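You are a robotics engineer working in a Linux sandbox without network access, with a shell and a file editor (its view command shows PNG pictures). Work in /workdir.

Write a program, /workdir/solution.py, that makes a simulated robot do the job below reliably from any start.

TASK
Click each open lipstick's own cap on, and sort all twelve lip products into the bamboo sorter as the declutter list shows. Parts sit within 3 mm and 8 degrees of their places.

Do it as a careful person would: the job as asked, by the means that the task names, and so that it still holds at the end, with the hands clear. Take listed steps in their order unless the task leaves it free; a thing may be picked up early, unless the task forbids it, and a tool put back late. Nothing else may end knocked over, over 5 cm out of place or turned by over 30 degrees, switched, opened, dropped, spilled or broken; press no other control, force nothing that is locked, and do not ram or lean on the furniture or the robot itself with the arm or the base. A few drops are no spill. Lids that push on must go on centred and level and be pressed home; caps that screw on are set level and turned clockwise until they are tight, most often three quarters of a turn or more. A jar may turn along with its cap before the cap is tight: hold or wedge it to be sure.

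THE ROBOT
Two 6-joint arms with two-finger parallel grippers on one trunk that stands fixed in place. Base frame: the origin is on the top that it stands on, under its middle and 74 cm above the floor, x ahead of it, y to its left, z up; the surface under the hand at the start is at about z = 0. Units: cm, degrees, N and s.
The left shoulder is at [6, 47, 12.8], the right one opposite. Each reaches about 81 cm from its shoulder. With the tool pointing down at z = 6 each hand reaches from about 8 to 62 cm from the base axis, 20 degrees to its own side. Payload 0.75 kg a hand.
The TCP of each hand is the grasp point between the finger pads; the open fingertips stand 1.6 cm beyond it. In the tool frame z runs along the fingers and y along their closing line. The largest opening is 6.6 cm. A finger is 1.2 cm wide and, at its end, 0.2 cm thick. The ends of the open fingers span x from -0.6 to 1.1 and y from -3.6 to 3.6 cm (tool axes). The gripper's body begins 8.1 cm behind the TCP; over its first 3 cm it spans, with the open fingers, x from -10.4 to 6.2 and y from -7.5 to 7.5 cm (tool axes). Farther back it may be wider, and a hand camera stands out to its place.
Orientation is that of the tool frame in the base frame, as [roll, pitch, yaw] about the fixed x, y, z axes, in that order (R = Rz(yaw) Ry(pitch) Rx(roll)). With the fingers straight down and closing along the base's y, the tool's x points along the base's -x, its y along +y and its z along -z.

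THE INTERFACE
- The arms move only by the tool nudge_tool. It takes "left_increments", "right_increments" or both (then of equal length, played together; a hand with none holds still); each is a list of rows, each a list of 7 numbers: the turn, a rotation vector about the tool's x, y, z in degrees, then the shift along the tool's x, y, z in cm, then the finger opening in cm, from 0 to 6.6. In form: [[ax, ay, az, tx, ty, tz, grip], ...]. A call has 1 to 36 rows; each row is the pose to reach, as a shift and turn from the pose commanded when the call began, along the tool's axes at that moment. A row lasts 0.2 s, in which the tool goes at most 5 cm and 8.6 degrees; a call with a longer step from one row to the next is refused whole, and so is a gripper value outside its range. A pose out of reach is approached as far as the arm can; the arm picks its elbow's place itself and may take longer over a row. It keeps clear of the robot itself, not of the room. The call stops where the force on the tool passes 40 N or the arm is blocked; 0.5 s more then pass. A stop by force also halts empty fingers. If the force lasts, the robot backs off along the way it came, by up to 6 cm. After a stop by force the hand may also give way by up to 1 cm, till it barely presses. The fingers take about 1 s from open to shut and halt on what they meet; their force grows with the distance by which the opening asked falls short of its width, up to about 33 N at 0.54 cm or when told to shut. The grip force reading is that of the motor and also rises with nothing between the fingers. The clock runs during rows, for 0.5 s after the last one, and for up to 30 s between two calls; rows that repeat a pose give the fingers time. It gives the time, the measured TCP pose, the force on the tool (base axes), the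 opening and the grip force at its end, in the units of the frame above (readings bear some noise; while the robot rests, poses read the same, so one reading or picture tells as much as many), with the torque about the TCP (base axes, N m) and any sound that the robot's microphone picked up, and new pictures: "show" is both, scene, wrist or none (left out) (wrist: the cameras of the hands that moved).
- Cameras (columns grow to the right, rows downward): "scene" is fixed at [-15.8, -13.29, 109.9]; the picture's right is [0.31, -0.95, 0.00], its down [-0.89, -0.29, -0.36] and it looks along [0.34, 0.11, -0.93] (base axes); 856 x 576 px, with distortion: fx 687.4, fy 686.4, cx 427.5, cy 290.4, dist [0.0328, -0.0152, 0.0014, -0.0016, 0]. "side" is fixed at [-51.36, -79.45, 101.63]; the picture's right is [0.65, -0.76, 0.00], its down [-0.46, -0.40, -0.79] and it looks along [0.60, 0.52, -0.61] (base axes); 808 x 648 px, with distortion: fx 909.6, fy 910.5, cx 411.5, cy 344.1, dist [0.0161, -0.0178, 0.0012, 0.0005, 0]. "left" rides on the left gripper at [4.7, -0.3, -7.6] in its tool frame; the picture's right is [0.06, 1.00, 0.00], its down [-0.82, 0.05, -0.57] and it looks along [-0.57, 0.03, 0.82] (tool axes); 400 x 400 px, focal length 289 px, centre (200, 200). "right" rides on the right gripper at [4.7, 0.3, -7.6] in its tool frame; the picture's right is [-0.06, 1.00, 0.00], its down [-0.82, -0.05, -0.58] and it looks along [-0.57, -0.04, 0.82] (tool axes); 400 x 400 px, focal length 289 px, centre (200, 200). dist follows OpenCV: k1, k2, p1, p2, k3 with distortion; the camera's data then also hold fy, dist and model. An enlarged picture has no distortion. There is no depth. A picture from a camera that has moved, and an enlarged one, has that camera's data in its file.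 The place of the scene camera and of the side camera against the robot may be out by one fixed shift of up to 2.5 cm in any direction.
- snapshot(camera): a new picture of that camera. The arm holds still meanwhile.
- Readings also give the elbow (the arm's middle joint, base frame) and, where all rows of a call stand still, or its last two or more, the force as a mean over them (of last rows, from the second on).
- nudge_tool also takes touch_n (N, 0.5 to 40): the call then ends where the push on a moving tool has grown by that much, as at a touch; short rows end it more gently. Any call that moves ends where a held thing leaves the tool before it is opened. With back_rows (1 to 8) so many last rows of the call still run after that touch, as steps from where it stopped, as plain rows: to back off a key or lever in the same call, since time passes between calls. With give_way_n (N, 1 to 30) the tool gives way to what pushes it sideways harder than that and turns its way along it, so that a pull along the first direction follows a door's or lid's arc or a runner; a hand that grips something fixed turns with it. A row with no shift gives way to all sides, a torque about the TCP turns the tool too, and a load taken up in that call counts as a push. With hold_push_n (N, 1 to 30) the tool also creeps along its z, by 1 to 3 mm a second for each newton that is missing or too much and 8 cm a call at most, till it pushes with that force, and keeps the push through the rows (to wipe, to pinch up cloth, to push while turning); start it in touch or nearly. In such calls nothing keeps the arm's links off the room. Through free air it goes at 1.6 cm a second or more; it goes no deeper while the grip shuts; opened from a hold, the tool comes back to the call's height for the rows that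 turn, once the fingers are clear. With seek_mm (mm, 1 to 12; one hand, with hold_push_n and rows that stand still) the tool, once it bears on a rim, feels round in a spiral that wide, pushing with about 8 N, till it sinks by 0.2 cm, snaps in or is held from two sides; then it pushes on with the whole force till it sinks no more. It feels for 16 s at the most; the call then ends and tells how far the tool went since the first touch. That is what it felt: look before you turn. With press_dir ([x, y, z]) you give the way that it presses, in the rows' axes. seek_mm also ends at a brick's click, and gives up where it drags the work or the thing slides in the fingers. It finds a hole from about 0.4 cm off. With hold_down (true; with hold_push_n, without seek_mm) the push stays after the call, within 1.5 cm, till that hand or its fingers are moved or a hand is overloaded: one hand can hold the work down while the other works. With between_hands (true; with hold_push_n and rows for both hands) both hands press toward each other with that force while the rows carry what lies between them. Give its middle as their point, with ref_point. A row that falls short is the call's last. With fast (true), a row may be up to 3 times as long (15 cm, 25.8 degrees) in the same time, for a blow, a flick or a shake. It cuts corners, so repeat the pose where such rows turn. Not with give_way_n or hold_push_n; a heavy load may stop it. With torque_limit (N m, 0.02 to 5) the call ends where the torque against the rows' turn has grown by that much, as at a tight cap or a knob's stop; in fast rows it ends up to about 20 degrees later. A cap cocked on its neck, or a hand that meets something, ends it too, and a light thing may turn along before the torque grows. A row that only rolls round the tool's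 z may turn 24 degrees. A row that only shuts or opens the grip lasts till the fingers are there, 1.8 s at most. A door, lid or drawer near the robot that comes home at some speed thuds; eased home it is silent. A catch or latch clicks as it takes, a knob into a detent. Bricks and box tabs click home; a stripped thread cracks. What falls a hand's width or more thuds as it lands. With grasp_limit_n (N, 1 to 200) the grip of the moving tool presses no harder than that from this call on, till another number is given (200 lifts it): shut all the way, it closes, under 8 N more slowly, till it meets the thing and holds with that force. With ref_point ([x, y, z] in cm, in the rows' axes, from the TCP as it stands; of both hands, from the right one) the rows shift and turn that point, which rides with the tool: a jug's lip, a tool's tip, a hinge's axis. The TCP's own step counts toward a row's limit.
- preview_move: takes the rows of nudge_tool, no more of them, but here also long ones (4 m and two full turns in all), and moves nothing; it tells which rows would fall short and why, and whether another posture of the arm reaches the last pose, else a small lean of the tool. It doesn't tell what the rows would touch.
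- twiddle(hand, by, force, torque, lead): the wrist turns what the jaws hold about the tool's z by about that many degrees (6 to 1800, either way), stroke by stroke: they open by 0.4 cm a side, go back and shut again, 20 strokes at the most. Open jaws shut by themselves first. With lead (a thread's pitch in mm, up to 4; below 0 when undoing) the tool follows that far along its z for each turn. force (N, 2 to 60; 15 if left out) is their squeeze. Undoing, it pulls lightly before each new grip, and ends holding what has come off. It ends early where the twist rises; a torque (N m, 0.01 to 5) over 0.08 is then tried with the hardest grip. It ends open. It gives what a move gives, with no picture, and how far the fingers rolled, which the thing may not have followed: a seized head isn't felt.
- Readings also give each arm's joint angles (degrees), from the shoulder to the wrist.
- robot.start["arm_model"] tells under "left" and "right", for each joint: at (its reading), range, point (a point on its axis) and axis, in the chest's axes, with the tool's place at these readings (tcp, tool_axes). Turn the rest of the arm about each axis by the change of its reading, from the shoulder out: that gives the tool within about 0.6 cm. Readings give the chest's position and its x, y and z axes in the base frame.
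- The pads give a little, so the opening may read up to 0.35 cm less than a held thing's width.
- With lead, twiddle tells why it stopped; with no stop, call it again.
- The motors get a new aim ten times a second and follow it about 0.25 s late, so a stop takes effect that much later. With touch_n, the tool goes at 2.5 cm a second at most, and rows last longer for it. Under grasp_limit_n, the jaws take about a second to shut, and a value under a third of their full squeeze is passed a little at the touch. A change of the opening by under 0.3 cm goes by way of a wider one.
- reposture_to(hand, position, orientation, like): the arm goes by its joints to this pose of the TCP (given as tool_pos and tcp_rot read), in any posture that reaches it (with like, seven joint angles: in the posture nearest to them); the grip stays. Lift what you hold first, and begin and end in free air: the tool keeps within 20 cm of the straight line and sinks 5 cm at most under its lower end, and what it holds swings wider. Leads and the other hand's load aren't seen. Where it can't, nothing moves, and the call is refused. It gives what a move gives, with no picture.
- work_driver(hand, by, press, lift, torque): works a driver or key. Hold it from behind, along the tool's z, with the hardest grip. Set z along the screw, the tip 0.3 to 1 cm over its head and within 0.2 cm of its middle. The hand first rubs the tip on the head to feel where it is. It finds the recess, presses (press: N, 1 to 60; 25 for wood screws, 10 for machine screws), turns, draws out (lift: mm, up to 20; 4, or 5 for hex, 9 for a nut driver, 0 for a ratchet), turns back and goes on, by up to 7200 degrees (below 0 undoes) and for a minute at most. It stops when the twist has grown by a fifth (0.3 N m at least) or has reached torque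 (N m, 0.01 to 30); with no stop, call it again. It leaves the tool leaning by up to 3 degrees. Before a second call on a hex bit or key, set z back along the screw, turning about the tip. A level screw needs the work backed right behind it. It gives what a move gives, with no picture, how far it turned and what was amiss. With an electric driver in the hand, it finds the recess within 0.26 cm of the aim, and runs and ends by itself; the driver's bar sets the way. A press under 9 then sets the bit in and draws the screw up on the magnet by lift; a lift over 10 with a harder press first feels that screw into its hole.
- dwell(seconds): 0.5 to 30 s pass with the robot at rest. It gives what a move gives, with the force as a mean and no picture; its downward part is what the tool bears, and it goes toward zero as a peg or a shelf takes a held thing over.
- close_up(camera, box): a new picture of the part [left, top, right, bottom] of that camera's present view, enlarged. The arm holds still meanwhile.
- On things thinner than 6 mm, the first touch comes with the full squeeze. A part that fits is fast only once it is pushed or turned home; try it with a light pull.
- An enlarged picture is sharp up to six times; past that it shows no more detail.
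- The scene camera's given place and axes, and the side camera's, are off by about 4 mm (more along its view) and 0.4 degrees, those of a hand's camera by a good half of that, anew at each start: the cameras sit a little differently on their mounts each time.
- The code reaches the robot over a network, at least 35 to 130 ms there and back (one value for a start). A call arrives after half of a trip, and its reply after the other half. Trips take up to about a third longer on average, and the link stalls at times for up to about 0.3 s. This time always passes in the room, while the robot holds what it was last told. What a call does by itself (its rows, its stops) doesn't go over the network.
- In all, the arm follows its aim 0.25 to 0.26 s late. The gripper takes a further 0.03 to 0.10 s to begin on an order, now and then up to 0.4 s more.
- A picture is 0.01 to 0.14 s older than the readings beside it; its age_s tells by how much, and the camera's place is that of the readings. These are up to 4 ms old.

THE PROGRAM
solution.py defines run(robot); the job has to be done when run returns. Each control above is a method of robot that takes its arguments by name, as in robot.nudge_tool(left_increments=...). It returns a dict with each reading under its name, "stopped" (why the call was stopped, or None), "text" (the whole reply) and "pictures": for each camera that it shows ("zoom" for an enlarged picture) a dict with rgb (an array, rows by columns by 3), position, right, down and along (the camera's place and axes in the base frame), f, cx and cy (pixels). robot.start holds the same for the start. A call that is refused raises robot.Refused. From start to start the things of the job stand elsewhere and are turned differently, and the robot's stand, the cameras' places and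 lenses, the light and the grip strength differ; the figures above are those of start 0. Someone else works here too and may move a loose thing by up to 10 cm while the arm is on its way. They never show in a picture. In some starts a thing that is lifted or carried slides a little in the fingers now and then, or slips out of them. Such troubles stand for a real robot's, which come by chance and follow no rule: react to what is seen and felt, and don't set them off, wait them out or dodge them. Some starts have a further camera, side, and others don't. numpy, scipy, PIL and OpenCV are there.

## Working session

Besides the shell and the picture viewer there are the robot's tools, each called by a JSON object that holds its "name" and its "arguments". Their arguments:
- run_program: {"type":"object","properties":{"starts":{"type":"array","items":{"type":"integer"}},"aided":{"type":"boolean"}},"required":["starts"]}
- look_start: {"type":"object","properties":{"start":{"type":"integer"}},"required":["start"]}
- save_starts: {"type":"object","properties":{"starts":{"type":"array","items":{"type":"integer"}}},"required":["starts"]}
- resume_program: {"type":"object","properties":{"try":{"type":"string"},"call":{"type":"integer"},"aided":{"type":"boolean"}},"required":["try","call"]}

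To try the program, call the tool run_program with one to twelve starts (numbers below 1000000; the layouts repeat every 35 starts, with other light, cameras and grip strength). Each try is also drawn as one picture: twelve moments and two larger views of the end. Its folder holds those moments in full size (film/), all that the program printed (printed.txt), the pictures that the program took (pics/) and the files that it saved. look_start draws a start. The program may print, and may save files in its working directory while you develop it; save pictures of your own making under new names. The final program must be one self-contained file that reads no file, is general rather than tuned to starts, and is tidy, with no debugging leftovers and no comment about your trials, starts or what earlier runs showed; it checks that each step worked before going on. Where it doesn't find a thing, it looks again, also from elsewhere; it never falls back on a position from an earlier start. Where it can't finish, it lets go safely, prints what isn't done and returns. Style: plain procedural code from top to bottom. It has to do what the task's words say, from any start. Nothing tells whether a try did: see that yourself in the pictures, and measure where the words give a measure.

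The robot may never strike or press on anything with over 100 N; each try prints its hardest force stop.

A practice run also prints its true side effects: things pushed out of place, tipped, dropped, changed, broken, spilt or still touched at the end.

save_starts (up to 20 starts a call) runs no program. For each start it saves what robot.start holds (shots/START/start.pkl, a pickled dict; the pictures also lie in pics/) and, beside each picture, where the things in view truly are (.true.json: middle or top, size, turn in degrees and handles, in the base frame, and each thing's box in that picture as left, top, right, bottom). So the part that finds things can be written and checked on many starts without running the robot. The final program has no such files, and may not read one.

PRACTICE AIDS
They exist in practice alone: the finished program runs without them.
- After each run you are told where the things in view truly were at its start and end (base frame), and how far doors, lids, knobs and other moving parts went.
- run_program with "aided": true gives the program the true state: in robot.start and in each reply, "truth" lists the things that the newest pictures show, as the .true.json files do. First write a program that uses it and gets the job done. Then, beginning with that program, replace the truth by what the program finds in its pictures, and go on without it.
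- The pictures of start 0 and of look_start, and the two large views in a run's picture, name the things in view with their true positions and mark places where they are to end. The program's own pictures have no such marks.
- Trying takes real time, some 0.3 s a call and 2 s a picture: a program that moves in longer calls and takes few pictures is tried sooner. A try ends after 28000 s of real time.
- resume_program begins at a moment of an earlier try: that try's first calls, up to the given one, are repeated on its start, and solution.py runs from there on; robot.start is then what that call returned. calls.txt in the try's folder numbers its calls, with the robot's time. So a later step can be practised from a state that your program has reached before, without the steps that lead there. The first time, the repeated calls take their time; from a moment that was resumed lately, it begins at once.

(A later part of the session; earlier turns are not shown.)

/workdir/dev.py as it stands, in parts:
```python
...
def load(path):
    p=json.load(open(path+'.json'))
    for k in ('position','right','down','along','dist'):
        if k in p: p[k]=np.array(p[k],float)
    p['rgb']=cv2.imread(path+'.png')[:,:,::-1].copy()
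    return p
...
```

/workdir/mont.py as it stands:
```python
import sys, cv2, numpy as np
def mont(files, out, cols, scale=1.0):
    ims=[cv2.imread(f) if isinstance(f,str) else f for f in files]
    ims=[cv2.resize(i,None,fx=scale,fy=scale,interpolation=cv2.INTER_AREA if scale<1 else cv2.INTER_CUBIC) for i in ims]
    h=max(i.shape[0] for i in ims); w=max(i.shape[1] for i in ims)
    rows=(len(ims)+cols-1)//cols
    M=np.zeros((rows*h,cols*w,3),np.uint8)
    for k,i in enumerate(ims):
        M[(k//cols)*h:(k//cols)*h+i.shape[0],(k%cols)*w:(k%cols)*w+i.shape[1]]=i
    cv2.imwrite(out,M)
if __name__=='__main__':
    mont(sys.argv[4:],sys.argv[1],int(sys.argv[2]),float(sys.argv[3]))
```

View /workdir/v/a.png

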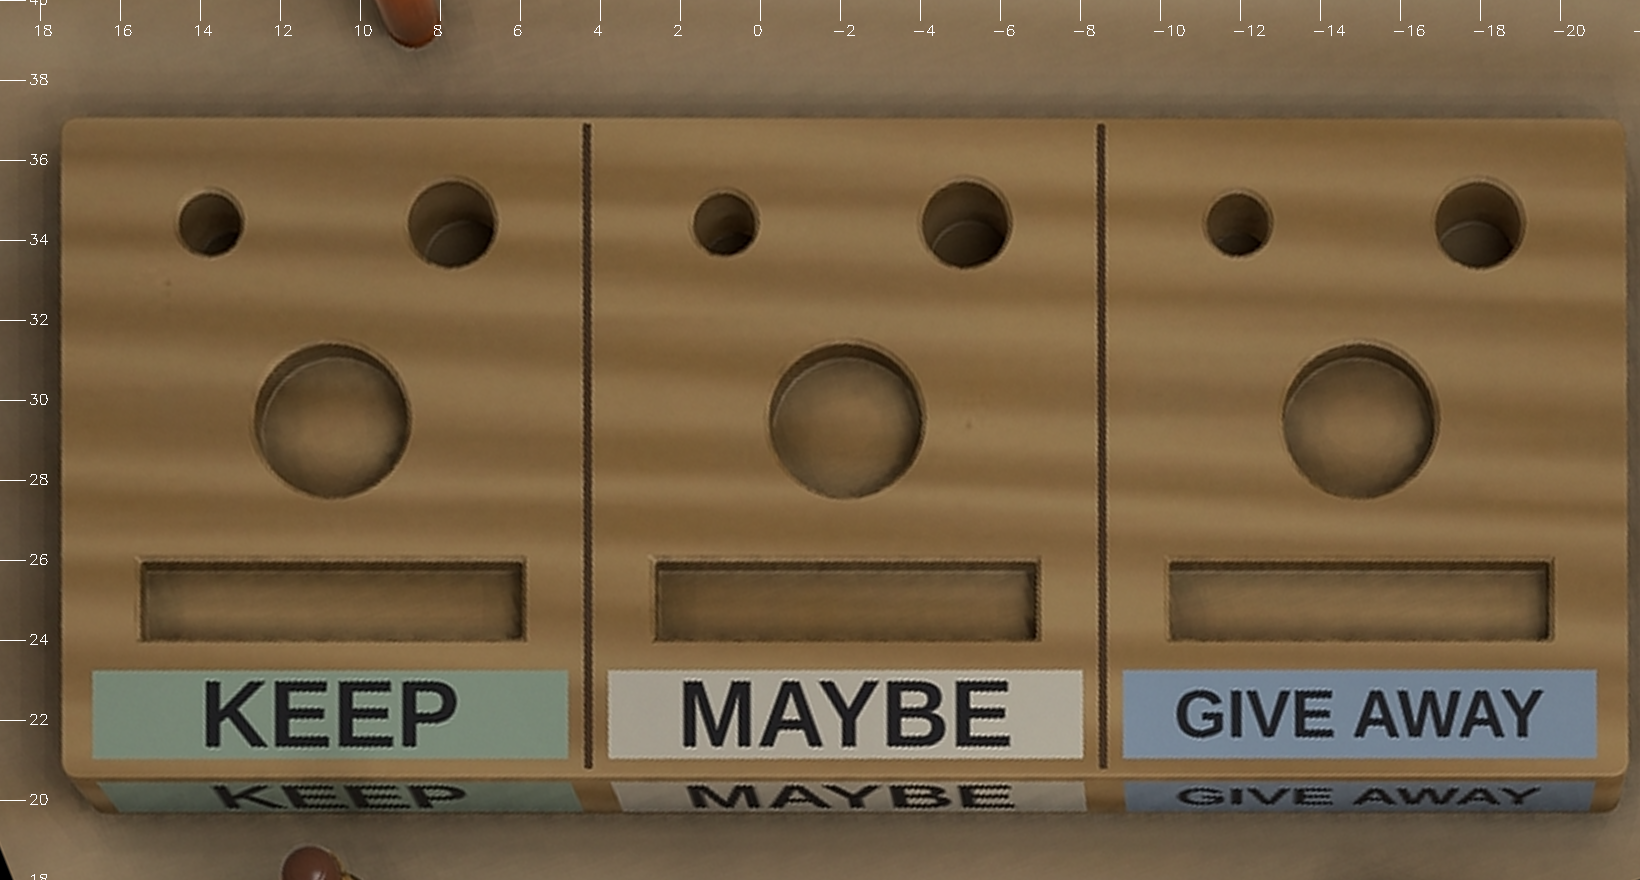

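```bash
cd /workdir
cat > base.py <<'E'
import numpy as np, pickle
from scipy.spatial.transform import Rotation as Rot
def rx(a): c,s=np.cos(a),np.sin(a); return np.array([[1,0,0],[0,c,-s],[0,s,c]])
def ry(a): c,s=np.cos(a),np.sin(a); return np.array([[c,0,s],[0,1,0],[-s,0,c]])
def rz(a): c,s=np.cos(a),np.sin(a); return np.array([[c,-s,0],[s,c,0],[0,0,1]])
def pose(R,p):
    T=np.eye(4);T[:3,:3]=R;T[:3,3]=p;return T
inv=np.linalg.inv
D=np.pi/180
def tool(p,head,tilt): return pose(rz(head*D)@ry(-tilt*D)@np.diag([-1.,1,-1]),p)
SH={'left':np.array([6,47,12.8]),'right':np.array([6,-47,12.8])}
C=np.array([[0,0,1],[0,1,0],[-1,0,0.]])
def joints(r,side):
    q=np.array(r[side+'_joint angles'])[[0,1,3,4,5,6]]*D
    return q*([-1,1,1,-1,1,-1] if side=='left' else 1)
def fk(side,q):
    R1=rz(q[0]);R2=R1@ry(q[1]);e=SH[side]+R2@[6,0,30]
    R3=R2@ry(q[2]-np.pi/2);w=e+30*R3[:,0]
    R=R3@rx(q[3])@ry(q[4])@rx(q[5])
    return pose(R@C,w+20*R[:,0])
def meas(r,side): return pose(Rot.from_euler('xyz',r[side+'_tcp_rot'],degrees=True).as_matrix(),r[side+'_tool_pos'])
def row(T,g): return [*Rot.from_matrix(T[:3,:3]).as_rotvec(degrees=True),*T[:3,3],g]
S={}
def init(robot):
    S['robot']=robot;S['r']=robot.start;S['log']=[]
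    for s in SH: S[s]=meas(robot.start,s);S['g'+s]=6.6
def rel(side,Drel,g=None,step=3.,hold=0,**kw):
    if g is not None: S['g'+side]=g
    rv=Rot.from_matrix(Drel[:3,:3]).as_rotvec();t=Drel[:3,3]
    n=int(max(1,np.ceil(np.linalg.norm(t)/step),np.ceil(np.linalg.norm(rv)/D/7)))
    rows=[[*(rv/D*k/n),*(t*k/n),S['g'+side]] for k in range(1,n+1)]
    rows+=[rows[-1]]*hold
    r=S['robot'].nudge_tool(**{side+'_increments':np.array(rows).tolist()},**kw)
    S[side]=S[side]@Drel;S['r']=r
    if r['stopped']: print('STOP',r['stopped'])
    S['log'].append((side,S[side].copy(),{k:v for k,v in r.items() if k not in('pictures',)}))
    return r
def goto(side,T,**kw): return rel(side,inv(S[side])@T,**kw)
E
python3 -c "
from base import *
for s in (0,1,6,30):
    d=pickle.load(open(f'shots/{s}/start.pkl','rb'))
    for side in SH:
        E=inv(meas(d,side))@fk(side,joints(d,side)); print(np.round(row(E,0),2))
        p=d['pictures'][side]; Cm=pose(np.c_[p['right'],p['down'],p['along']],p['position']); print('   cam',np.round(row(inv(meas(d,side))@Cm,0),2))
"
cat > solution.py <<'E'
import sys; sys.path.insert(0,'/workdir')
from base import *
def run(robot):
    init(robot)
    rng=np.random.default_rng(1)
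    log=[]
    for side,sg in (('left',1),('right',-1)):
        other='right' if side=='left' else 'left'
        m=S[other].copy(); m[2,3]=max(m[2,3],24); goto(other,m); goto(other,tool([34,-sg*44,24],0,0))
        for k in range(22):
            p=[rng.uniform(27,35),sg*rng.uniform(4,14)-2,rng.uniform(13,19)]
            if side=='left' and k>=14: p=[rng.uniform(30,40),rng.uniform(25,36),rng.uniform(15,19)]
            head=-sg*rng.uniform(0,90); tilt=rng.uniform(-5,25)
            if side=='left' and k>=14: head=rng.uniform(-60,30); tilt=rng.uniform(-10,10)
            T=tool(p,head,tilt)
            goto(side,T,hold=1)
            r=robot.snapshot(camera=side)
            log.append((side,S['log'][-1][2],r['pictures'][side],T))
            print(side,np.round(row(inv(T)@meas(S['r'],side),0),2),S['r'][side+'_contact_force'])
    pickle.dump(log,open('log.pkl','wb'))
E
```

```text
[-0.06  0.06  0.07 -0.02 -0.    0.03  0.  ]
   cam [-28.14 -26.37  83.68   4.72  -0.29  -7.54   0.  ]
[-0.   -0.1  -0.01 -0.09  0.01 -0.    0.  ]
   cam [-26.9  -28.56  90.24   4.73   0.22  -7.54   0.  ]
[ 0.01  0.08  0.16 -0.06 -0.01  0.03  0.  ]
   cam [-28.1  -26.53  83.58   4.73  -0.25  -7.57   0.  ]
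[-0.    0.04 -0.1  -0.01  0.02  0.07  0.  ]
   cam [-26.93 -28.57  90.1    4.76   0.37  -7.52   0.  ]
[-0.08  0.09  0.1  -0.02 -0.05  0.06  0.  ]
   cam [-28.02 -26.43  83.61   4.71  -0.26  -7.56   0.  ]
[-0.08 -0.02  0.   -0.02  0.02  0.02  0.  ]
   cam [-26.85 -28.54  90.16   4.6    0.4   -7.5    0.  ]
[ 0.08  0.04  0.1  -0.03 -0.09  0.03  0.  ]
   cam [-28.13 -26.36  83.62   4.7   -0.29  -7.52   0.  ]
[-0.    0.1   0.   -0.01  0.01  0.05  0.  ]
   cam [-26.93 -28.4   90.18   4.6    0.26  -7.53   0.  ]
```

{"name": "run_program", "arguments": {"starts": [0,2,9]}}

```text
start 0: the program ran to its end; ended at 95 s after 92 calls; force stops 0; side effects: none; picture: runs/004_start0/film.png
truly, at the start (base frame, cm): slim wine lipstick middle [35.6, 28.4, 4.8], turned -90.0 degrees; slim sand lipstick middle [35.6, 37.6, 4.8], turned -90.0 degrees; slim tangerine lipstick middle [30.4, 33.0, 4.8], turned -90.0 degrees; toffee lipstick middle [17.7, 10.8, 3.4], turned 48.0 degrees; magenta lipstick middle [13.7, 2.3, 3.4], turned -98.0 degrees; grape lipstick middle [52.8, 23.8, 3.4], turned -66.0 degrees; lemon balm pot middle [47.5, -47.5, 1.2], turned -102.0 degrees; blueberry balm pot middle [36.7, -41.9, 1.6], turned -96.0 degrees; lime balm pot middle [18.4, -27.7, 1.2], turned 84.0 degrees; square aqua gloss middle [32.2, -28.2, 1.3], turned 148.0 degrees; square ruby gloss middle [43.3, -34.8, 0.9], turned -92.0 degrees; square amber gloss middle [16.5, -18.1, 0.9], turned -110.0 degrees; slim wine lipstick cap middle [31.2, 41.8, 2.1], turned -115.0 degrees; slim sand lipstick cap middle [20.9, 25.2, 2.1], turned -24.0 degrees; slim tangerine lipstick cap middle [41.6, 9.5, 2.1], turned -146.0 degrees; toffee lipstick cap middle [14.8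, 19.7, 1.9], turned -140.0 degrees
truly, at the end (base frame, cm): slim wine lipstick middle [35.6, 28.4, 4.8], turned -90.0 degrees; slim sand lipstick middle [35.6, 37.6, 4.8], turned -90.0 degrees; slim tangerine lipstick middle [30.4, 33.0, 4.8], turned -90.0 degrees; toffee lipstick middle [17.7, 10.8, 3.4], turned 48.0 degrees; magenta lipstick middle [13.7, 2.3, 3.4], turned -98.0 degrees; grape lipstick middle [52.8, 23.8, 3.4], turned -66.0 degrees; lemon balm pot middle [47.5, -47.5, 1.2], turned -102.0 degrees; blueberry balm pot middle [36.7, -41.9, 1.6], turned -96.0 degrees; lime balm pot middle [18.4, -27.7, 1.2], turned 84.0 degrees; square aqua gloss middle [32.2, -28.2, 1.3], turned 148.0 degrees; square ruby gloss middle [43.3, -34.8, 0.9], turned -92.0 degrees; square amber gloss middle [16.5, -18.1, 0.9], turned -110.0 degrees; slim wine lipstick cap middle [31.2, 41.8, 2.1], turned -115.0 degrees; slim sand lipstick cap middle [20.9, 25.2, 2.1], turned -24.0 degrees; slim tangerine lipstick cap middle [41.6, 9.5, 2.1], turned -146.0 degrees; toffee lipstick cap middle [14.8, 19.7, 1.9], turned -140.0 degrees
4.7, 7.0, -2.0]
left [-0.72  0.37  0.36  0.06  0.13  0.3   0.  ] [-8.4, 11.6, -4.2]
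left [-1.1   1.19  0.29  0.16 -0.04  0.9   0.  ] [4.4, -7.5, 0.9]
left [-0.8   0.08  0.55  0.31  0.2   0.38  0.  ] [-3.6, 7.1, -2.2]
left [-0.3   0.64 -0.01  0.28 -0.01  0.25  0.  ] [-5.5, 7.0, -2.2]
left [-0.01  1.36 -0.09  0.04  0.39  0.8   0.  ] [4.7, -7.3, 1.8]
left [-0.26  0.97  0.39  0.42  0.25  0.31  0.  ] [-3.5, 7.2, -1.2]
left [-0.3   1.71  0.23  0.41  0.24  1.07  0.  ] [3.8, -7.3, 1.0]
left [-0.36  0.31  0.31 -0.12 -0.24  0.23  0.  ] [5.7, -4.3, 0.1]
left [-0.29  0.24 -0.14  0.12  0.03  0.28  0.  ] [-1.1, 1.1, -2.3]
left [-0.61  1.31 -0.15  0.23  0.13  0.45  0.  ] [2.2, -1.9, -1.5]
left [-0.23 -0.04  0.35  0.17  0.14  0.04  0.  ] [-4.7, 2.2, -2.1]
left [-0.29  0.52 -0.65  0.34  0.16  0.05  0.  ] [-4.4, 2.4, -0.9]
left [-0.08  0.48 -0.36 -0.22  0.12  0.4   0.  ] [5.2, -3.4, 1.6]
left [-0.5   0.71  0.37  0.24  0.19  0.44  0.  ] [-2.8, 1.0, -3.4]
left [-0.45 -0.12 -0.39 -0.35  0.04  0.26  0.  ] [6.0, -3.5, 0.7]
right [ 0.6   0.83 -0.07  0.25 -0.06  0.42  0.  ] [-6.2, -7.2, -3.0]
right [ 1.49  0.73 -0.6   0.14 -0.11  1.07  0.  ] [5.1, 7.4, 0.6]
right [ 0.69  0.85 -0.08 -0.21 -0.18  0.65  0.  ] [4.9, 5.9, 0.4]
right [ 0.45 -0.06 -0.54  0.31 -0.32  0.35  0.  ] [-1.9, -6.3, -2.4]
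right [ 1.01 -0.05  0.09  0.16 -0.13  0.39  0.  ] [-4.3, -5.0, -1.6]
right [ 0.63  0.97  0.54  0.36 -0.31  0.22  0.  ] [-5.1, -6.5, -2.3]
right [ 0.81  0.   -0.15 -0.14 -0.16 -0.18  0.  ] [1.4, -1.0, 1.6]
right [ 0.34  1.57 -0.28  0.13 -0.18  0.71  0.  ] [4.5, 5.8, 0.6]
right [ 0.39  0.29  0.07  0.2  -0.17  0.18  0.  ] [-4.3, -5.9, -2.2]
right [ 1.59  0.67 -0.32 -0.19 -0.16  1.08  0.  ] [4.0, 7.4, 1.0]
right [ 0.95  1.33 -0.42  0.23 -0.06  0.89  0.  ] [4.8, 7.2, 0.8]
right [ 0.7   0.44 -0.05  0.1   0.02  0.14  0.  ] [-3.6, -4.2, -1.2]
right [ 0.64  1.27 -0.35  0.08 -0.43  0.58  0.  ] [3.4, 5.2, 0.7]
right [ 0.72  0.51 -0.37  0.39 -0.28  0.39  0.  ] [-3.9, -5.7, -1.7]
right [ 0.9   0.62 -0.18 -0.16 -0.12  0.67  0.  ] [4.4, 5.9, 0.1]
right [ 0.9  -0.05  0.04 -0.06 -0.37  0.25  0.  ] [-3.7, -6.5, -1.4]
right [ 0.21  1.52 -0.23  0.25 -0.1   0.75  0.  ] [3.7, 5.9, 1.3]
right [ 0.19  0.58  0.09  0.21 -0.12  0.14  0.  ] [-5.2, -6.3, -3.9]
right [ 0.9   1.31 -0.05 -0.04 -0.27  0.98  0.  ] [4.3, 6.9, 0.3]
right [ 0.65  1.72 -0.22  0.18 -0.1   0.97  0.  ] [3.6, 7.5, 0.8]
right [ 0.6   0.49 -0.33  0.15  0.05  0.4   0.  ] [-4.3, -7.4, -2.0]
right [ 1.77  0.84 -0.23 -0.09 -0.17  1.25  0.  ] [4.3, 8.2, -0.1]

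start 2: the program ran to its end; ended at 104 s after 92 calls; force stops 0; side effects: none; picture: runs/004_start2/film.png
truly, at the start (base frame, cm): slim wine lipstick middle [40.6, 33.4, 4.8], turned -90.0 degrees; slim sand lipstick middle [40.6, 42.6, 4.8], turned -90.0 degrees; slim tangerine lipstick middle [35.4, 38.0, 4.8], turned -90.0 degrees; toffee lipstick middle [48.5, 41.7, 3.4], turned -170.0 degrees; magenta lipstick middle [23.7, 48.8, 3.4], turned 30.0 degrees; grape lipstick middle [53.2, 26.6, 3.4], turned -18.0 degrees; lemon balm pot middle [21.0, -30.8, 1.2], turned -162.0 degrees; blueberry balm pot middle [21.7, -39.4, 1.2], turned -177.0 degrees; lime balm pot middle [26.9, -46.5, 1.2], turned -170.0 degrees; square aqua gloss middle [52.9, -45.9, 0.9], turned 167.0 degrees; square ruby gloss middle [22.9, -18.3, 0.9], turned 81.0 degrees; square amber gloss middle [51.7, -32.2, 0.9], turned -89.0 degrees; slim wine lipstick cap middle [26.0, 37.8, 2.1], turned 129.0 degrees; slim sand lipstick cap middle [25.3, 26.3, 2.1], turned -170.0 degrees; slim tangerine lipstick cap middle [30.7, 47.7, 2.1], turned 43.0 degrees; toffee lipstick cap middle [20.1, 4.6, 1.9], turned -29.0 degrees
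truly, at the end (base frame, cm): slim wine lipstick middle [40.6, 33.4, 4.8], turned -90.0 degrees; slim sand lipstick middle [40.6, 42.6, 4.8], turned -90.0 degrees; slim tangerine lipstick middle [35.4, 38.0, 4.8], turned -90.0 degrees; toffee lipstick middle [48.5, 41.7, 3.4], turned -170.0 degrees; magenta lipstick middle [23.7, 48.8, 3.4], turned 30.0 degrees; grape lipstick middle [53.2, 26.6, 3.4], turned -18.0 degrees; lemon balm pot middle [21.0, -30.8, 1.2], turned -162.0 degrees; blueberry balm pot middle [21.7, -39.4, 1.2], turned -177.0 degrees; lime balm pot middle [26.9, -46.5, 1.2], turned -170.0 degrees; square aqua gloss middle [52.9, -45.9, 0.9], turned 167.0 degrees; square ruby gloss middle [22.9, -18.3, 0.9], turned 81.0 degrees; square amber gloss middle [51.7, -32.2, 0.9], turned -89.0 degrees; slim wine lipstick cap middle [26.0, 37.8, 2.1], turned 129.0 degrees; slim sand lipstick cap middle [25.3, 26.3, 2.1], turned -170.0 degrees; slim tangerine lipstick cap middle [30.7, 47.7, 2.1], turned 43.0 degrees; toffee lipstick cap middle [20.1, 4.6, 1.9], turned -29.0 degrees
  ] [-3.4, 6.7, -2.1]
left [-0.81  0.17  0.16  0.04  0.14  0.3   0.  ] [-7.5, 11.0, -3.5]
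left [-1.24  0.99  0.19  0.19  0.05  0.84  0.  ] [5.2, -7.8, 0.9]
left [-0.84  0.08  0.46  0.25  0.33  0.11  0.  ] [-3.6, 7.4, -2.8]
left [-0.6   0.54 -0.01  0.25  0.1   0.23  0.  ] [-4.1, 5.6, -2.2]
left [-0.08  1.66  0.11  0.05  0.14  0.95  0.  ] [3.5, -7.7, 2.4]
left [-0.23  1.07  0.2   0.65 -0.    0.42  0.  ] [-2.5, 4.3, -1.5]
left [-0.48  1.61  0.05  0.46  0.19  1.09  0.  ] [4.3, -8.3, 0.5]
left [-0.27 -0.09  0.21 -0.03 -0.13  0.26  0.  ] [4.8, -2.3, 0.3]
left [-0.19  0.64 -0.14  0.16  0.05  0.26  0.  ] [-1.6, 0.6, -1.7]
left [-0.41  1.21 -0.16  0.14  0.22  0.5   0.  ] [2.1, -1.7, -0.1]
left [-0.22 -0.24  0.25  0.14  0.22  0.1   0.  ] [-6.0, 1.5, -2.4]
left [-0.29  0.22 -0.35  0.2   0.26  0.05  0.  ] [-4.5, 2.2, -0.8]
left [-0.08  0.18 -0.36 -0.18 -0.    0.31  0.  ] [5.6, -3.2, 1.3]
left [-0.4   0.61  0.27  0.24  0.14  0.28  0.  ] [-2.9, 2.0, -2.5]
left [-0.58 -0.02 -0.19 -0.38  0.09  0.29  0.  ] [5.0, -4.3, 1.5]
right [ 0.59  0.64  0.43  0.24 -0.19  0.07  0.  ] [-5.1, -6.8, -1.7]
right [ 1.32  0.83 -0.51  0.22 -0.12  1.09  0.  ] [4.5, 8.0, 0.1]
right [ 0.7   0.95  0.02 -0.13 -0.09  0.77  0.  ] [4.4, 6.5, -0.3]
right [ 0.74 -0.06 -0.36  0.24 -0.26  0.34  0.  ] [-2.1, -6.7, -1.5]
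right [ 0.9   0.24 -0.01  0.07 -0.2   0.23  0.  ] [-4.3, -5.7, -2.6]
right [ 0.52  0.87  0.44  0.32 -0.21  0.29  0.  ] [-4.0, -7.3, -2.3]
right [ 0.61 -0.2  -0.15 -0.12 -0.25 -0.11  0.  ] [0.6, -0.4, 1.6]
right [ 0.4   1.57  0.01  0.2  -0.13  0.69  0.  ] [4.1, 6.0, 0.2]
right [ 0.59  0.7   0.17  0.26 -0.25  0.17  0.  ] [-4.6, -6.1, -1.9]
right [ 1.7   0.47 -0.12 -0.14 -0.08  1.06  0.  ] [5.5, 7.8, 1.4]
right [ 0.72  1.34 -0.23  0.25  0.03  0.86  0.  ] [3.6, 7.0, 1.1]
right [0.71 0.34 0.15 0.21 0.12 0.26 0.  ] [-3.8, -5.4, -1.6]
right [ 0.57  1.38 -0.15 -0.03 -0.26  0.64  0.  ] [4.2, 6.1, 0.9]
right [ 0.64  0.62 -0.28  0.38 -0.26  0.35  0.  ] [-4.0, -6.2, -2.3]
right [ 0.91  0.82 -0.38 -0.12 -0.04  0.78  0.  ] [4.0, 5.9, -0.6]
right [ 0.9  -0.26 -0.36 -0.02 -0.19  0.24  0.  ] [-3.5, -6.0, -2.2]
right [ 0.04  1.42 -0.13  0.28 -0.07  0.78  0.  ] [4.2, 5.9, 1.3]
right [ 0.4   0.48 -0.01  0.32 -0.11  0.27  0.  ] [-3.9, -6.3, -3.3]
right [ 0.99  1.61 -0.36  0.08 -0.09  0.98  0.  ] [3.2, 7.1, 0.0]
right [ 0.82  1.72  0.07  0.19 -0.15  0.97  0.  ] [4.4, 7.9, 0.7]
right [ 0.5   0.39 -0.53  0.05  0.06  0.3   0.  ] [-4.7, -7.2, -3.5]
right [ 1.59  0.84 -0.13 -0.07 -0.23  1.22  0.  ] [5.2, 7.6, 0.5]

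start 9: the program ran to its end; ended at 101 s after 92 calls; force stops 0; side effects: none; picture: runs/004_start9/film.png
truly, at the start (base frame, cm): slim wine lipstick middle [40.6, 33.4, 4.8], turned -90.0 degrees; slim sand lipstick middle [40.6, 42.6, 4.8], turned -90.0 degrees; slim tangerine lipstick middle [35.4, 38.0, 4.8], turned -90.0 degrees; toffee lipstick middle [55.6, 39.8, 3.4], turned -179.0 degrees; magenta lipstick middle [19.6, 27.6, 3.4], turned -28.0 degrees; grape lipstick middle [22.3, 7.9, 3.4], turned 90.0 degrees; lemon balm pot middle [18.3, -41.3, 1.2], turned -164.0 degrees; blueberry balm pot middle [36.5, -48.7, 1.2], turned 177.0 degrees; lime balm pot middle [48.2, -32.4, 1.2], turned -17.0 degrees; square aqua gloss middle [16.3, -28.3, 0.9], turned -128.0 degrees; square ruby gloss middle [38.1, -32.1, 1.3], turned -168.0 degrees; square amber gloss middle [21.8, -9.2, 0.9], turned -89.0 degrees; slim wine lipstick cap middle [34.1, 52.4, 2.1], turned 54.0 degrees; slim sand lipstick cap middle [23.2, 40.6, 2.1], turned -71.0 degrees; slim tangerine lipstick cap middle [49.4, 31.2, 2.1], turned 105.0 degrees; toffee lipstick cap middle [46.2, 27.7, 1.9], turned -156.0 degrees
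truly, at the end (base frame, cm): slim wine lipstick middle [40.6, 33.4, 4.8], turned -90.0 degrees; slim sand lipstick middle [40.6, 42.6, 4.8], turned -90.0 degrees; slim tangerine lipstick middle [35.4, 38.0, 4.8], turned -90.0 degrees; toffee lipstick middle [55.6, 39.8, 3.4], turned -179.0 degrees; magenta lipstick middle [19.6, 27.6, 3.4], turned -28.0 degrees; grape lipstick middle [22.3, 7.9, 3.4], turned 90.0 degrees; blueberry balm pot middle [36.5, -48.7, 1.2], turned 177.0 degrees; lime balm pot middle [48.2, -32.4, 1.2], turned -17.0 degrees; square aqua gloss middle [16.3, -28.3, 0.9], turned -128.0 degrees; square ruby gloss middle [38.1, -32.1, 1.3], turned -168.0 degrees; square amber gloss middle [21.8, -9.2, 0.9], turned -89.0 degrees; slim wine lipstick cap middle [34.1, 52.4, 2.1], turned 54.0 degrees; slim sand lipstick cap middle [23.2, 40.6, 2.1], turned -71.0 degrees; slim tangerine lipstick cap middle [49.4, 31.2, 2.1], turned 105.0 degrees; toffee lipstick cap middle [46.2, 27.7, 1.9], turned -156.0 degrees; magenta lipstick cap middle [48.9, 42.0, 1.9], turned -125.0 degrees
] [-5.1, 6.5, -0.9]
left [-0.72  0.37  0.36  0.09  0.1   0.31  0.  ] [-5.1, 9.9, -2.1]
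left [-1.07  1.09  0.38  0.11  0.22  0.78  0.  ] [4.4, -7.5, 1.6]
left [-0.64 -0.11  0.46  0.21  0.38  0.24  0.  ] [-3.3, 7.9, -2.3]
left [-0.6   0.74  0.09  0.36 -0.03  0.16  0.  ] [-3.4, 4.9, -1.1]
left [-0.33  1.66 -0.18  0.02  0.3   0.89  0.  ] [5.0, -7.3, 1.3]
left [-0.4   1.17  0.3   0.54  0.24  0.32  0.  ] [-3.2, 4.8, -1.3]
left [-0.46  1.71  0.33  0.51  0.1   1.    0.  ] [4.3, -8.4, 0.9]
left [-0.34  0.11  0.41 -0.11 -0.23  0.26  0.  ] [4.5, -2.9, 0.3]
left [-0.41  0.43  0.16  0.15 -0.05  0.34  0.  ] [-0.4, 0.4, -3.4]
left [-0.5   1.31  0.04  0.24  0.07  0.69  0.  ] [0.3, -0.8, -3.3]
left [-0.32 -0.44  0.25  0.22  0.3   0.11  0.  ] [-5.4, 2.3, -3.2]
left [-0.29  0.52 -0.55  0.27  0.15  0.12  0.  ] [-4.9, 1.9, -0.4]
left [-0.38  0.58 -0.35 -0.24 -0.06  0.3   0.  ] [5.9, -3.9, -1.0]
left [-0.7   0.8   0.37  0.22  0.23  0.42  0.  ] [-1.0, -0.5, -2.0]
left [-0.56  0.28 -0.29 -0.41  0.2   0.14  0.  ] [4.8, -2.8, 0.1]
right [0.29 0.83 0.33 0.32 0.22 0.37 0.  ] [-5.2, -7.7, -1.7]
right [ 1.35  0.83 -0.7   0.4  -0.02  1.05  0.  ] [3.8, 7.5, -0.7]
right [ 0.59  0.65 -0.08 -0.05 -0.08  0.87  0.  ] [3.7, 6.6, -0.2]
right [ 0.8   0.04 -0.45  0.39 -0.27  0.36  0.  ] [-2.2, -6.0, -3.3]
right [ 0.71 -0.05  0.09  0.28 -0.05  0.29  0.  ] [-4.3, -6.6, -2.7]
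right [ 0.31  1.06  0.14  0.44 -0.03  0.32  0.  ] [-3.4, -5.8, -2.0]
right [ 0.6  -0.1  -0.05 -0.07 -0.05  0.01  0.  ] [1.1, 0.1, 2.2]
right [ 0.38  1.37 -0.09  0.33 -0.25  0.92  0.  ] [4.4, 5.2, 0.4]
right [ 0.49  0.5   0.17  0.08 -0.09  0.49  0.  ] [-5.0, -6.6, -2.9]
right [ 1.49  0.77 -0.32 -0.12 -0.05  1.06  0.  ] [3.0, 4.5, -0.6]
right [ 0.58  1.44 -0.33  0.27 -0.06  0.89  0.  ] [4.4, 6.9, 1.0]
right [ 0.5   0.44 -0.05  0.3   0.11  0.22  0.  ] [-5.0, -5.5, -2.3]
right [ 0.72  1.47 -0.45  0.15 -0.37  0.61  0.  ] [3.6, 6.3, 0.8]
right [ 0.6   0.81 -0.47  0.43 -0.08  0.5   0.  ] [-4.3, -8.1, -2.5]
right [ 0.91  0.62 -0.38 -0.01  0.13  0.82  0.  ] [3.0, 4.2, -1.5]
right [ 1.   -0.26 -0.26  0.07 -0.37  0.36  0.  ] [-5.4, -7.1, -2.5]
right [ 0.11  1.52 -0.23  0.31 -0.12  0.8   0.  ] [3.7, 6.8, 0.5]
right [ 0.28  0.58  0.19  0.24 -0.02  0.26  0.  ] [-4.5, -5.9, -2.0]
right [ 0.89  1.61 -0.26 -0.12 -0.06  0.93  0.  ] [4.5, 8.1, 0.6]
right [ 0.7   1.32 -0.02  0.19 -0.11  0.9   0.  ] [4.9, 7.0, 1.3]
right [ 0.5   0.59 -0.43  0.19  0.01  0.34  0.  ] [-4.9, -8.1, -3.9]
right [ 1.57  0.64 -0.23  0.22 -0.16  1.19  0.  ] [3.8, 9.7, 1.0]
```

```bash
cd /workdir; R=runs/004_start0/pics; ls $R | tail -5; python3 mont.py v/a.png 4 1 $(ls $R/*_left.png | sed -n '2p;4p;7p;9p;17p;19p') $(ls $R/*_right.png | sed -n '3p;6p')
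```

```text
103_right.png
105_right.json
105_right.png
108_right.json
108_right.png
```

View /workdir/v/a.png

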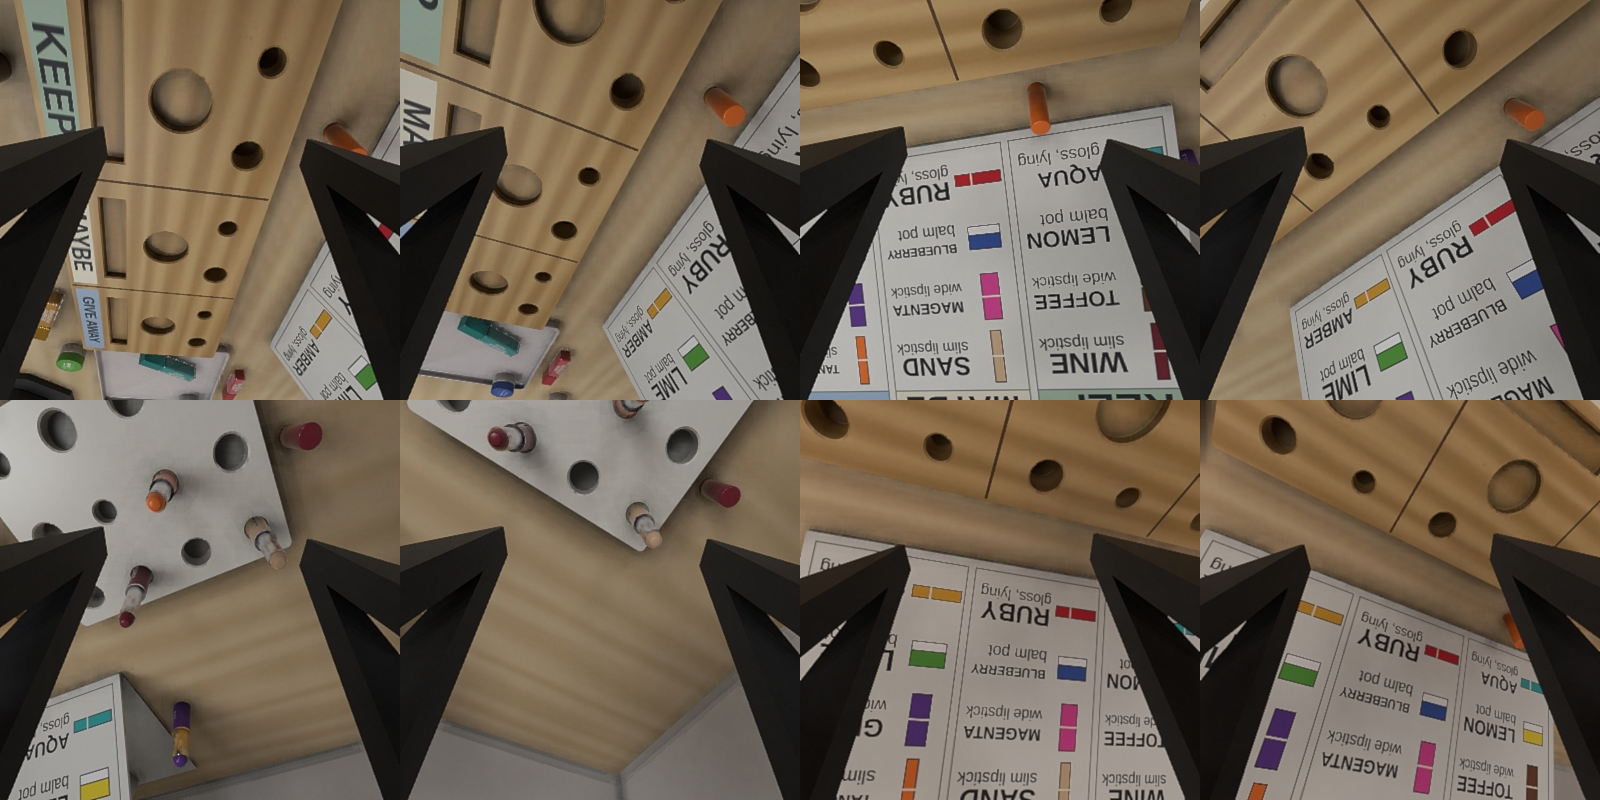

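```bash
cd /workdir; cat > fit1.py <<'E'
from base import *
from dev import *
from scipy.ndimage import map_coordinates
def circle(c,r,n):
    a=np.linspace(0,2*np.pi,n,endpoint=False);N=np.c_[np.cos(a),np.sin(a),0*a]
    return np.c_[np.array(c)+r*N,np.c_[-N[:,1],N[:,0],0*a]]
def line(a,b,step):
    a,b=np.array(a,float),np.array(b,float);L=np.linalg.norm(b-a);n=max(2,int(L/step))
    t=(np.arange(n)+.5)/n
    return np.c_[a+t[:,None]*(b-a),np.tile((b-a)/L,(n,1))]
def rect(c,hx,hy,step,cut=0):
    x,y,z=c
    return np.vstack([line([x+hx,y-hy+cut,z],[x+hx,y+hy-cut,z],step),line([x+hx-cut,y+hy,z],[x-hx+cut,y+hy,z],step),line([x-hx,y+hy-cut,z],[x-hx,y-hy+cut,z],step),line([x-hx+cut,y-hy,z],[x+hx-cut,y-hy,z],step)])
def sorter_model():
    P=[]
    for v in (12.8,0,-12.8):
        P+=[circle([5.6,v+3,3],.82,16),circle([5.6,v-3,3],1.12,20),circle([.7,v,3],1.97,28),rect([-3.8,v,3],1.0,4.8,.7),rect([-6.68,v,3],1.09,5.92,.7)]
    for v in (6.4,-6.4):
        P+=[line([8,v-.1,3],[-8,v-.1,3],.7),line([-8,v+.1,3],[8,v+.1,3],.7)]
    P+=[rect([0,0,3],8.17,19.47,1.,.6)]
    return np.vstack(P)
SM=sorter_model()
def campose(p): return pose(np.c_[p['right'],p['down'],p['along']],p['position'])
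def pj(p,Cm,X):
    d=(X-Cm[:3,3])@Cm[:3,:3]
    return p['f']*d[...,:2]/np.maximum(d[...,2:],1e-3)+[p['cx'],p['cy']]
def tw(x): return pose(Rot.from_rotvec(x[:3]*D).as_matrix(),x[3:6])
def grads(rgb,sig):
    g=cv2.GaussianBlur(np.log(rgb.astype(np.float32)+8),(0,0),sig)
    return cv2.Sobel(g,cv2.CV_32F,1,0,ksize=3)/8,cv2.Sobel(g,cv2.CV_32F,0,1,ksize=3)/8
def field(rgb,sig=1.):
    gx,gy=grads(rgb,sig)
    a=(gx*gx-gy*gy).sum(2);b=(2*gx*gy).sum(2);m=np.hypot(a,b)+.04**2
    return np.dstack([a/m,b/m])
def samp(img,uv): 
    sh=uv.shape[:-1];u=uv.reshape(-1,2).astype(np.float32);n=len(u);k=-(-n//1000)*1000
    u=np.vstack([u,np.zeros((k-n,2),np.float32)]).reshape(-1,1000,2)
    o=cv2.remap(img,u,None,cv2.INTER_LINEAR);return o.reshape(k,-1)[:n].reshape(*sh,-1)
def fingermask(rgb):
    m=(cv2.GaussianBlur(rgb,(0,0),1).max(2)<50).astype(np.uint8)
    m=cv2.morphologyEx(m,cv2.MORPH_OPEN,np.ones((5,5)))
    n,l,st,_=cv2.connectedComponentsWithStats(m)
    return cv2.dilate(np.isin(l,[i for i in range(1,n) if st[i,4]>5000]).astype(np.uint8),np.ones((11,11)))>0
def normals(p,Cm,M):
    uv=pj(p,Cm,M[:,:3]);t=pj(p,Cm,M[:,:3]+.01*M[:,3:6])-uv;t/=np.linalg.norm(t,axis=1,keepdims=True)+1e-12
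    return uv,np.c_[t[:,1],-t[:,0]]
def coarse(p,C0,M,mask,span=7):
    F=field(p['rgb']);F[mask]=0;F=cv2.GaussianBlur(F,(0,0),2.5)
    out=[]
    for roll in np.arange(-6,6.1,2):
      for dz in (-1,0,1):
        best=[]
        g=np.arange(-span,span+.1,.7)
        Rs=Rot.from_rotvec(np.array([[a,b,roll] for a in g for b in g])*D).as_matrix()
        C1=C0@tw(np.array([0,0,roll,0,0,dz]));uv,n=normals(p,C1,M)
        ok=(np.abs(uv-200)<230).all(1)
        d=(M[ok,:3]-C1[:3,3])@C0[:3,:3];d=np.einsum('nj,kji->kni',d,Rs)
        uv=p['f']*d[...,:2]/d[...,2:]+200
        n=n[ok];o=np.c_[n[:,0]**2-n[:,1]**2,2*n[:,0]*n[:,1]]
        s=(samp(F,uv)*o).sum((1,2));k=s.argmax()
        out.append((s[k],C0@pose(Rs[k],[0,0,dz])))
    return max(out,key=lambda o:o[0])
def refine(p,Cm,M,mask,ranges=(7,5,3,2,2,2)):
    gx,gy=grads(p['rgb'],.8);h,w=mask.shape
    for R in ranges:
        uv,n=normals(p,Cm,M);ok=(uv>3).all(1)&(uv<[w-4,h-4]).all(1)
        ok[ok]&=~mask[uv[ok,1].astype(int),uv[ok,0].astype(int)]
        X=M[ok,:3];uv=uv[ok];n=n[ok]
        s=np.arange(-R,R+.01,.25);q=uv[:,None]+s[:,None]*n[:,None]
        G=np.linalg.norm(samp(gx,q)*n[:,None,:1]+samp(gy,q)*n[:,None,1:],axis=2)
        k=(G*np.exp(-.5*(s/R)**2)).argmax(1);off=s[k];g=G[np.arange(len(k)),k];wt=np.clip(g/.08,0,1)*(np.abs(off)<R)
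        J=np.stack([((pj(p,Cm@tw(e*1e-3),X)-uv)*n).sum(1)/1e-3 for e in np.eye(6)],1)
        x=np.zeros(6)
        for _ in range(5):
            W=wt/(1+((off-J@x)/(.25*R))**2)
            H=J.T@(W[:,None]*J)+np.eye(6)*1e-2;x=np.linalg.solve(H,J.T@(W*off))
        Cm=Cm@tw(x)
    res=off-J@x
    return Cm,((np.abs(res)<1)&(wt>.3)).mean(),len(res),np.sqrt(np.diag(inv(H)))*.5,H
def draw(p,Cm,M,k=2):
    im=cv2.resize(p['rgb'],None,fx=k,fy=k,interpolation=cv2.INTER_CUBIC)
    for u in pj(p,Cm,M[:,:3]):
        if np.abs(u).max()<3000: cv2.circle(im,(int((u[0]+.5)*k),int((u[1]+.5)*k)),1,(0,255,255),-1)
    return im
def xf(T,M): return np.c_[M[:,:3]@T[:3,:3].T+T[:3,3],M[:,3:6]@T[:3,:3].T]
if __name__=='__main__':
  import sys
  from mont import mont
  for st,c in ((0,[29,-1.6,0]),(2,[34,3.4,0]),(9,[34,3.4,0])):
    log=pickle.load(open(f'runs/004_start{st}/log.pkl','rb'));M=xf(pose(np.eye(3),c),SM);out=[];ims=[]
    for side,r,p,T in log:
        if T[1,3]>20: continue
        C0=campose(p);mask=fingermask(p['rgb'])
        s,C1=coarse(p,C0,M,mask);C2,fr,n,sd,H=refine(p,C1,M,mask)
        Tm=meas(r,side);Tt=C2@inv(C0)@Tm
        e=Rot.from_matrix(Tt[:3,:3]@Tm[:3,:3].T).as_rotvec(degrees=True)
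        if st==0 and fr>.6: print(side,f'{fr:.2f} {n}',np.round(sd.max(),2),'rot',e.round(1),'pos',(Tt[:3,3]-Tm[:3,3]).round(2))
        out.append((side,r,p,T,C2,fr,n,H));ims.append(draw(p,C2,M,1)[:,:,::-1])
    print(st,np.round([o[5] for o in out],1))
    pickle.dump(out,open(f'runs/004_start{st}/fit.pkl','wb'))
    if st==0: mont(ims[:4]+ims[14:18],'v/a.png',4)
E
time python3 fit1.py
```

```text
left 0.87 501 0.06 rot [ 1.3 -0.4 -0.2] pos [-0.47  0.35 -0.34]
left 0.92 280 0.1 rot [ 1.6 -0.2 -0.1] pos [-0.18  0.4  -0.28]
left 0.87 290 0.1 rot [ 1.4  0.  -0.1] pos [-0.29  0.37 -0.3 ]
left 0.93 172 0.22 rot [ 1.6  1.8 -0.1] pos [ 0.47  0.51 -0.03]
left 0.89 344 0.06 rot [ 1.2 -0.  -0.5] pos [-0.58  0.27 -0.38]
left 0.82 91 0.44 rot [1.9 3.  0. ] pos [ 0.98  0.41 -0.05]
left 0.92 281 0.1 rot [ 1.4 -0.6  0.1] pos [-0.39  0.33 -0.32]
left 0.88 154 0.23 rot [1.9 1.6 0.2] pos [ 0.22  0.36 -0.2 ]
left 0.88 112 0.27 rot [ 1.4 -0.   0.4] pos [ 0.15  0.49 -0.23]
left 0.90 134 0.28 rot [1.5 1.4 0.3] pos [ 0.65  0.54 -0.04]
left 0.85 357 0.08 rot [ 1.5 -0.1 -0.1] pos [-0.33  0.39 -0.25]
left 0.91 522 0.06 rot [ 1.3 -0.3 -0.1] pos [-0.34  0.39 -0.36]
left 0.91 289 0.08 rot [ 1.4 -0.4 -0. ] pos [-0.27  0.29 -0.39]
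left 0.87 295 0.08 rot [ 1.3 -0.1 -0.3] pos [-0.31  0.26 -0.44]
right 0.89 310 0.1 rot [ 1.3  3.3 -1.3] pos [-0.51 -0.38  0.65]
right 0.78 143 0.23 rot [ 0.8  6.1 -1.8] pos [ 0.24 -0.55  0.4 ]
right 0.89 367 0.08 rot [ 1.3  2.9 -1.6] pos [-0.64 -0.35  0.53]
right 0.90 187 0.2 rot [ 0.6  5.5 -2. ] pos [ 0.24 -0.61  0.45]
right 0.86 170 0.27 rot [ 0.8  4.4 -1.2] pos [-0.24 -0.31  0.61]
right 0.90 403 0.09 rot [ 1.   3.2 -1.1] pos [-0.45 -0.52  0.73]
right 0.87 404 0.08 rot [ 1.1  3.3 -1.4] pos [-0.5  -0.4   0.72]
right 0.88 468 0.05 rot [ 1.2  3.1 -1.6] pos [-0.57 -0.32  0.62]
right 0.87 351 0.1 rot [ 1.   2.6 -1.5] pos [-0.72 -0.32  0.79]
right 0.92 177 0.22 rot [ 1.7  4.3 -1.4] pos [-0.3  -0.44  0.84]
right 0.92 251 0.1 rot [ 1.1  3.6 -1.6] pos [-0.39 -0.52  0.46]
right 0.84 356 0.09 rot [ 1.2  2.9 -1.4] pos [-0.61 -0.34  0.62]
right 0.91 461 0.06 rot [ 1.1  3.  -1.5] pos [-0.59 -0.35  0.58]
right 0.86 259 0.09 rot [ 0.9  3.4 -1.5] pos [-0.43 -0.46  0.6 ]
right 0.88 298 0.09 rot [ 1.   2.9 -1.8] pos [-0.65 -0.23  0.61]
right 0.86 167 0.24 rot [ 1.7  4.2 -1.3] pos [-0.36 -0.35  0.87]
right 0.87 445 0.06 rot [ 1.4  3.3 -1.2] pos [-0.34 -0.37  0.62]
right 0.89 483 0.08 rot [ 1.2  3.1 -1.2] pos [-0.59 -0.41  0.71]
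right 0.88 339 0.08 rot [ 0.8  3.  -1.7] pos [-0.53 -0.36  0.69]
right 0.83 324 0.08 rot [ 1.1  3.6 -1.6] pos [-0.32 -0.44  0.52]
right 0.90 312 0.11 rot [ 1.1  3.1 -1.2] pos [-0.53 -0.46  0.71]
right 0.75 179 0.19 rot [-0.   4.7 -1.6] pos [-0.22 -0.24  0.74]
0 [0.9 0.9 0.9 0.9 0.9 0.8 0.9 0.9 0.9 0.9 0.8 0.9 0.9 0.9 0.9 0.8 0.9 0.9
 0.9 0.9 0.9 0.9 0.9 0.9 0.9 0.8 0.9 0.9 0.9 0.9 0.9 0.9 0.9 0.8 0.9 0.8]
2 [0.9 0.9 0.9 0.9 0.8 0.8 0.9 0.9 0.9 0.9 0.9 0.9 0.8 0.9 0.9 0.8 0.9 0.9
 0.9 0.9 0.9 0.9 0.9 1.  0.9 0.9 0.9 0.8 0.8 0.9 0.9 0.9 0.8 0.8 0.9 0.8]
9 [0.9 1.  0.9 0.9 0.9 0.9 0.9 0.9 0.9 1.  1.  1.  1.  1.  0.9 0.8 0.9 0.9
 1.  0.9 0.9 0.9 0.9 0.9 0.9 0.9 0.9 0.8 0.9 0.9 0.9 0.9 0.9 0.9 0.9 0.9]
real	1m33.914s
user	1m33.032s
sys	0m7.086s
```

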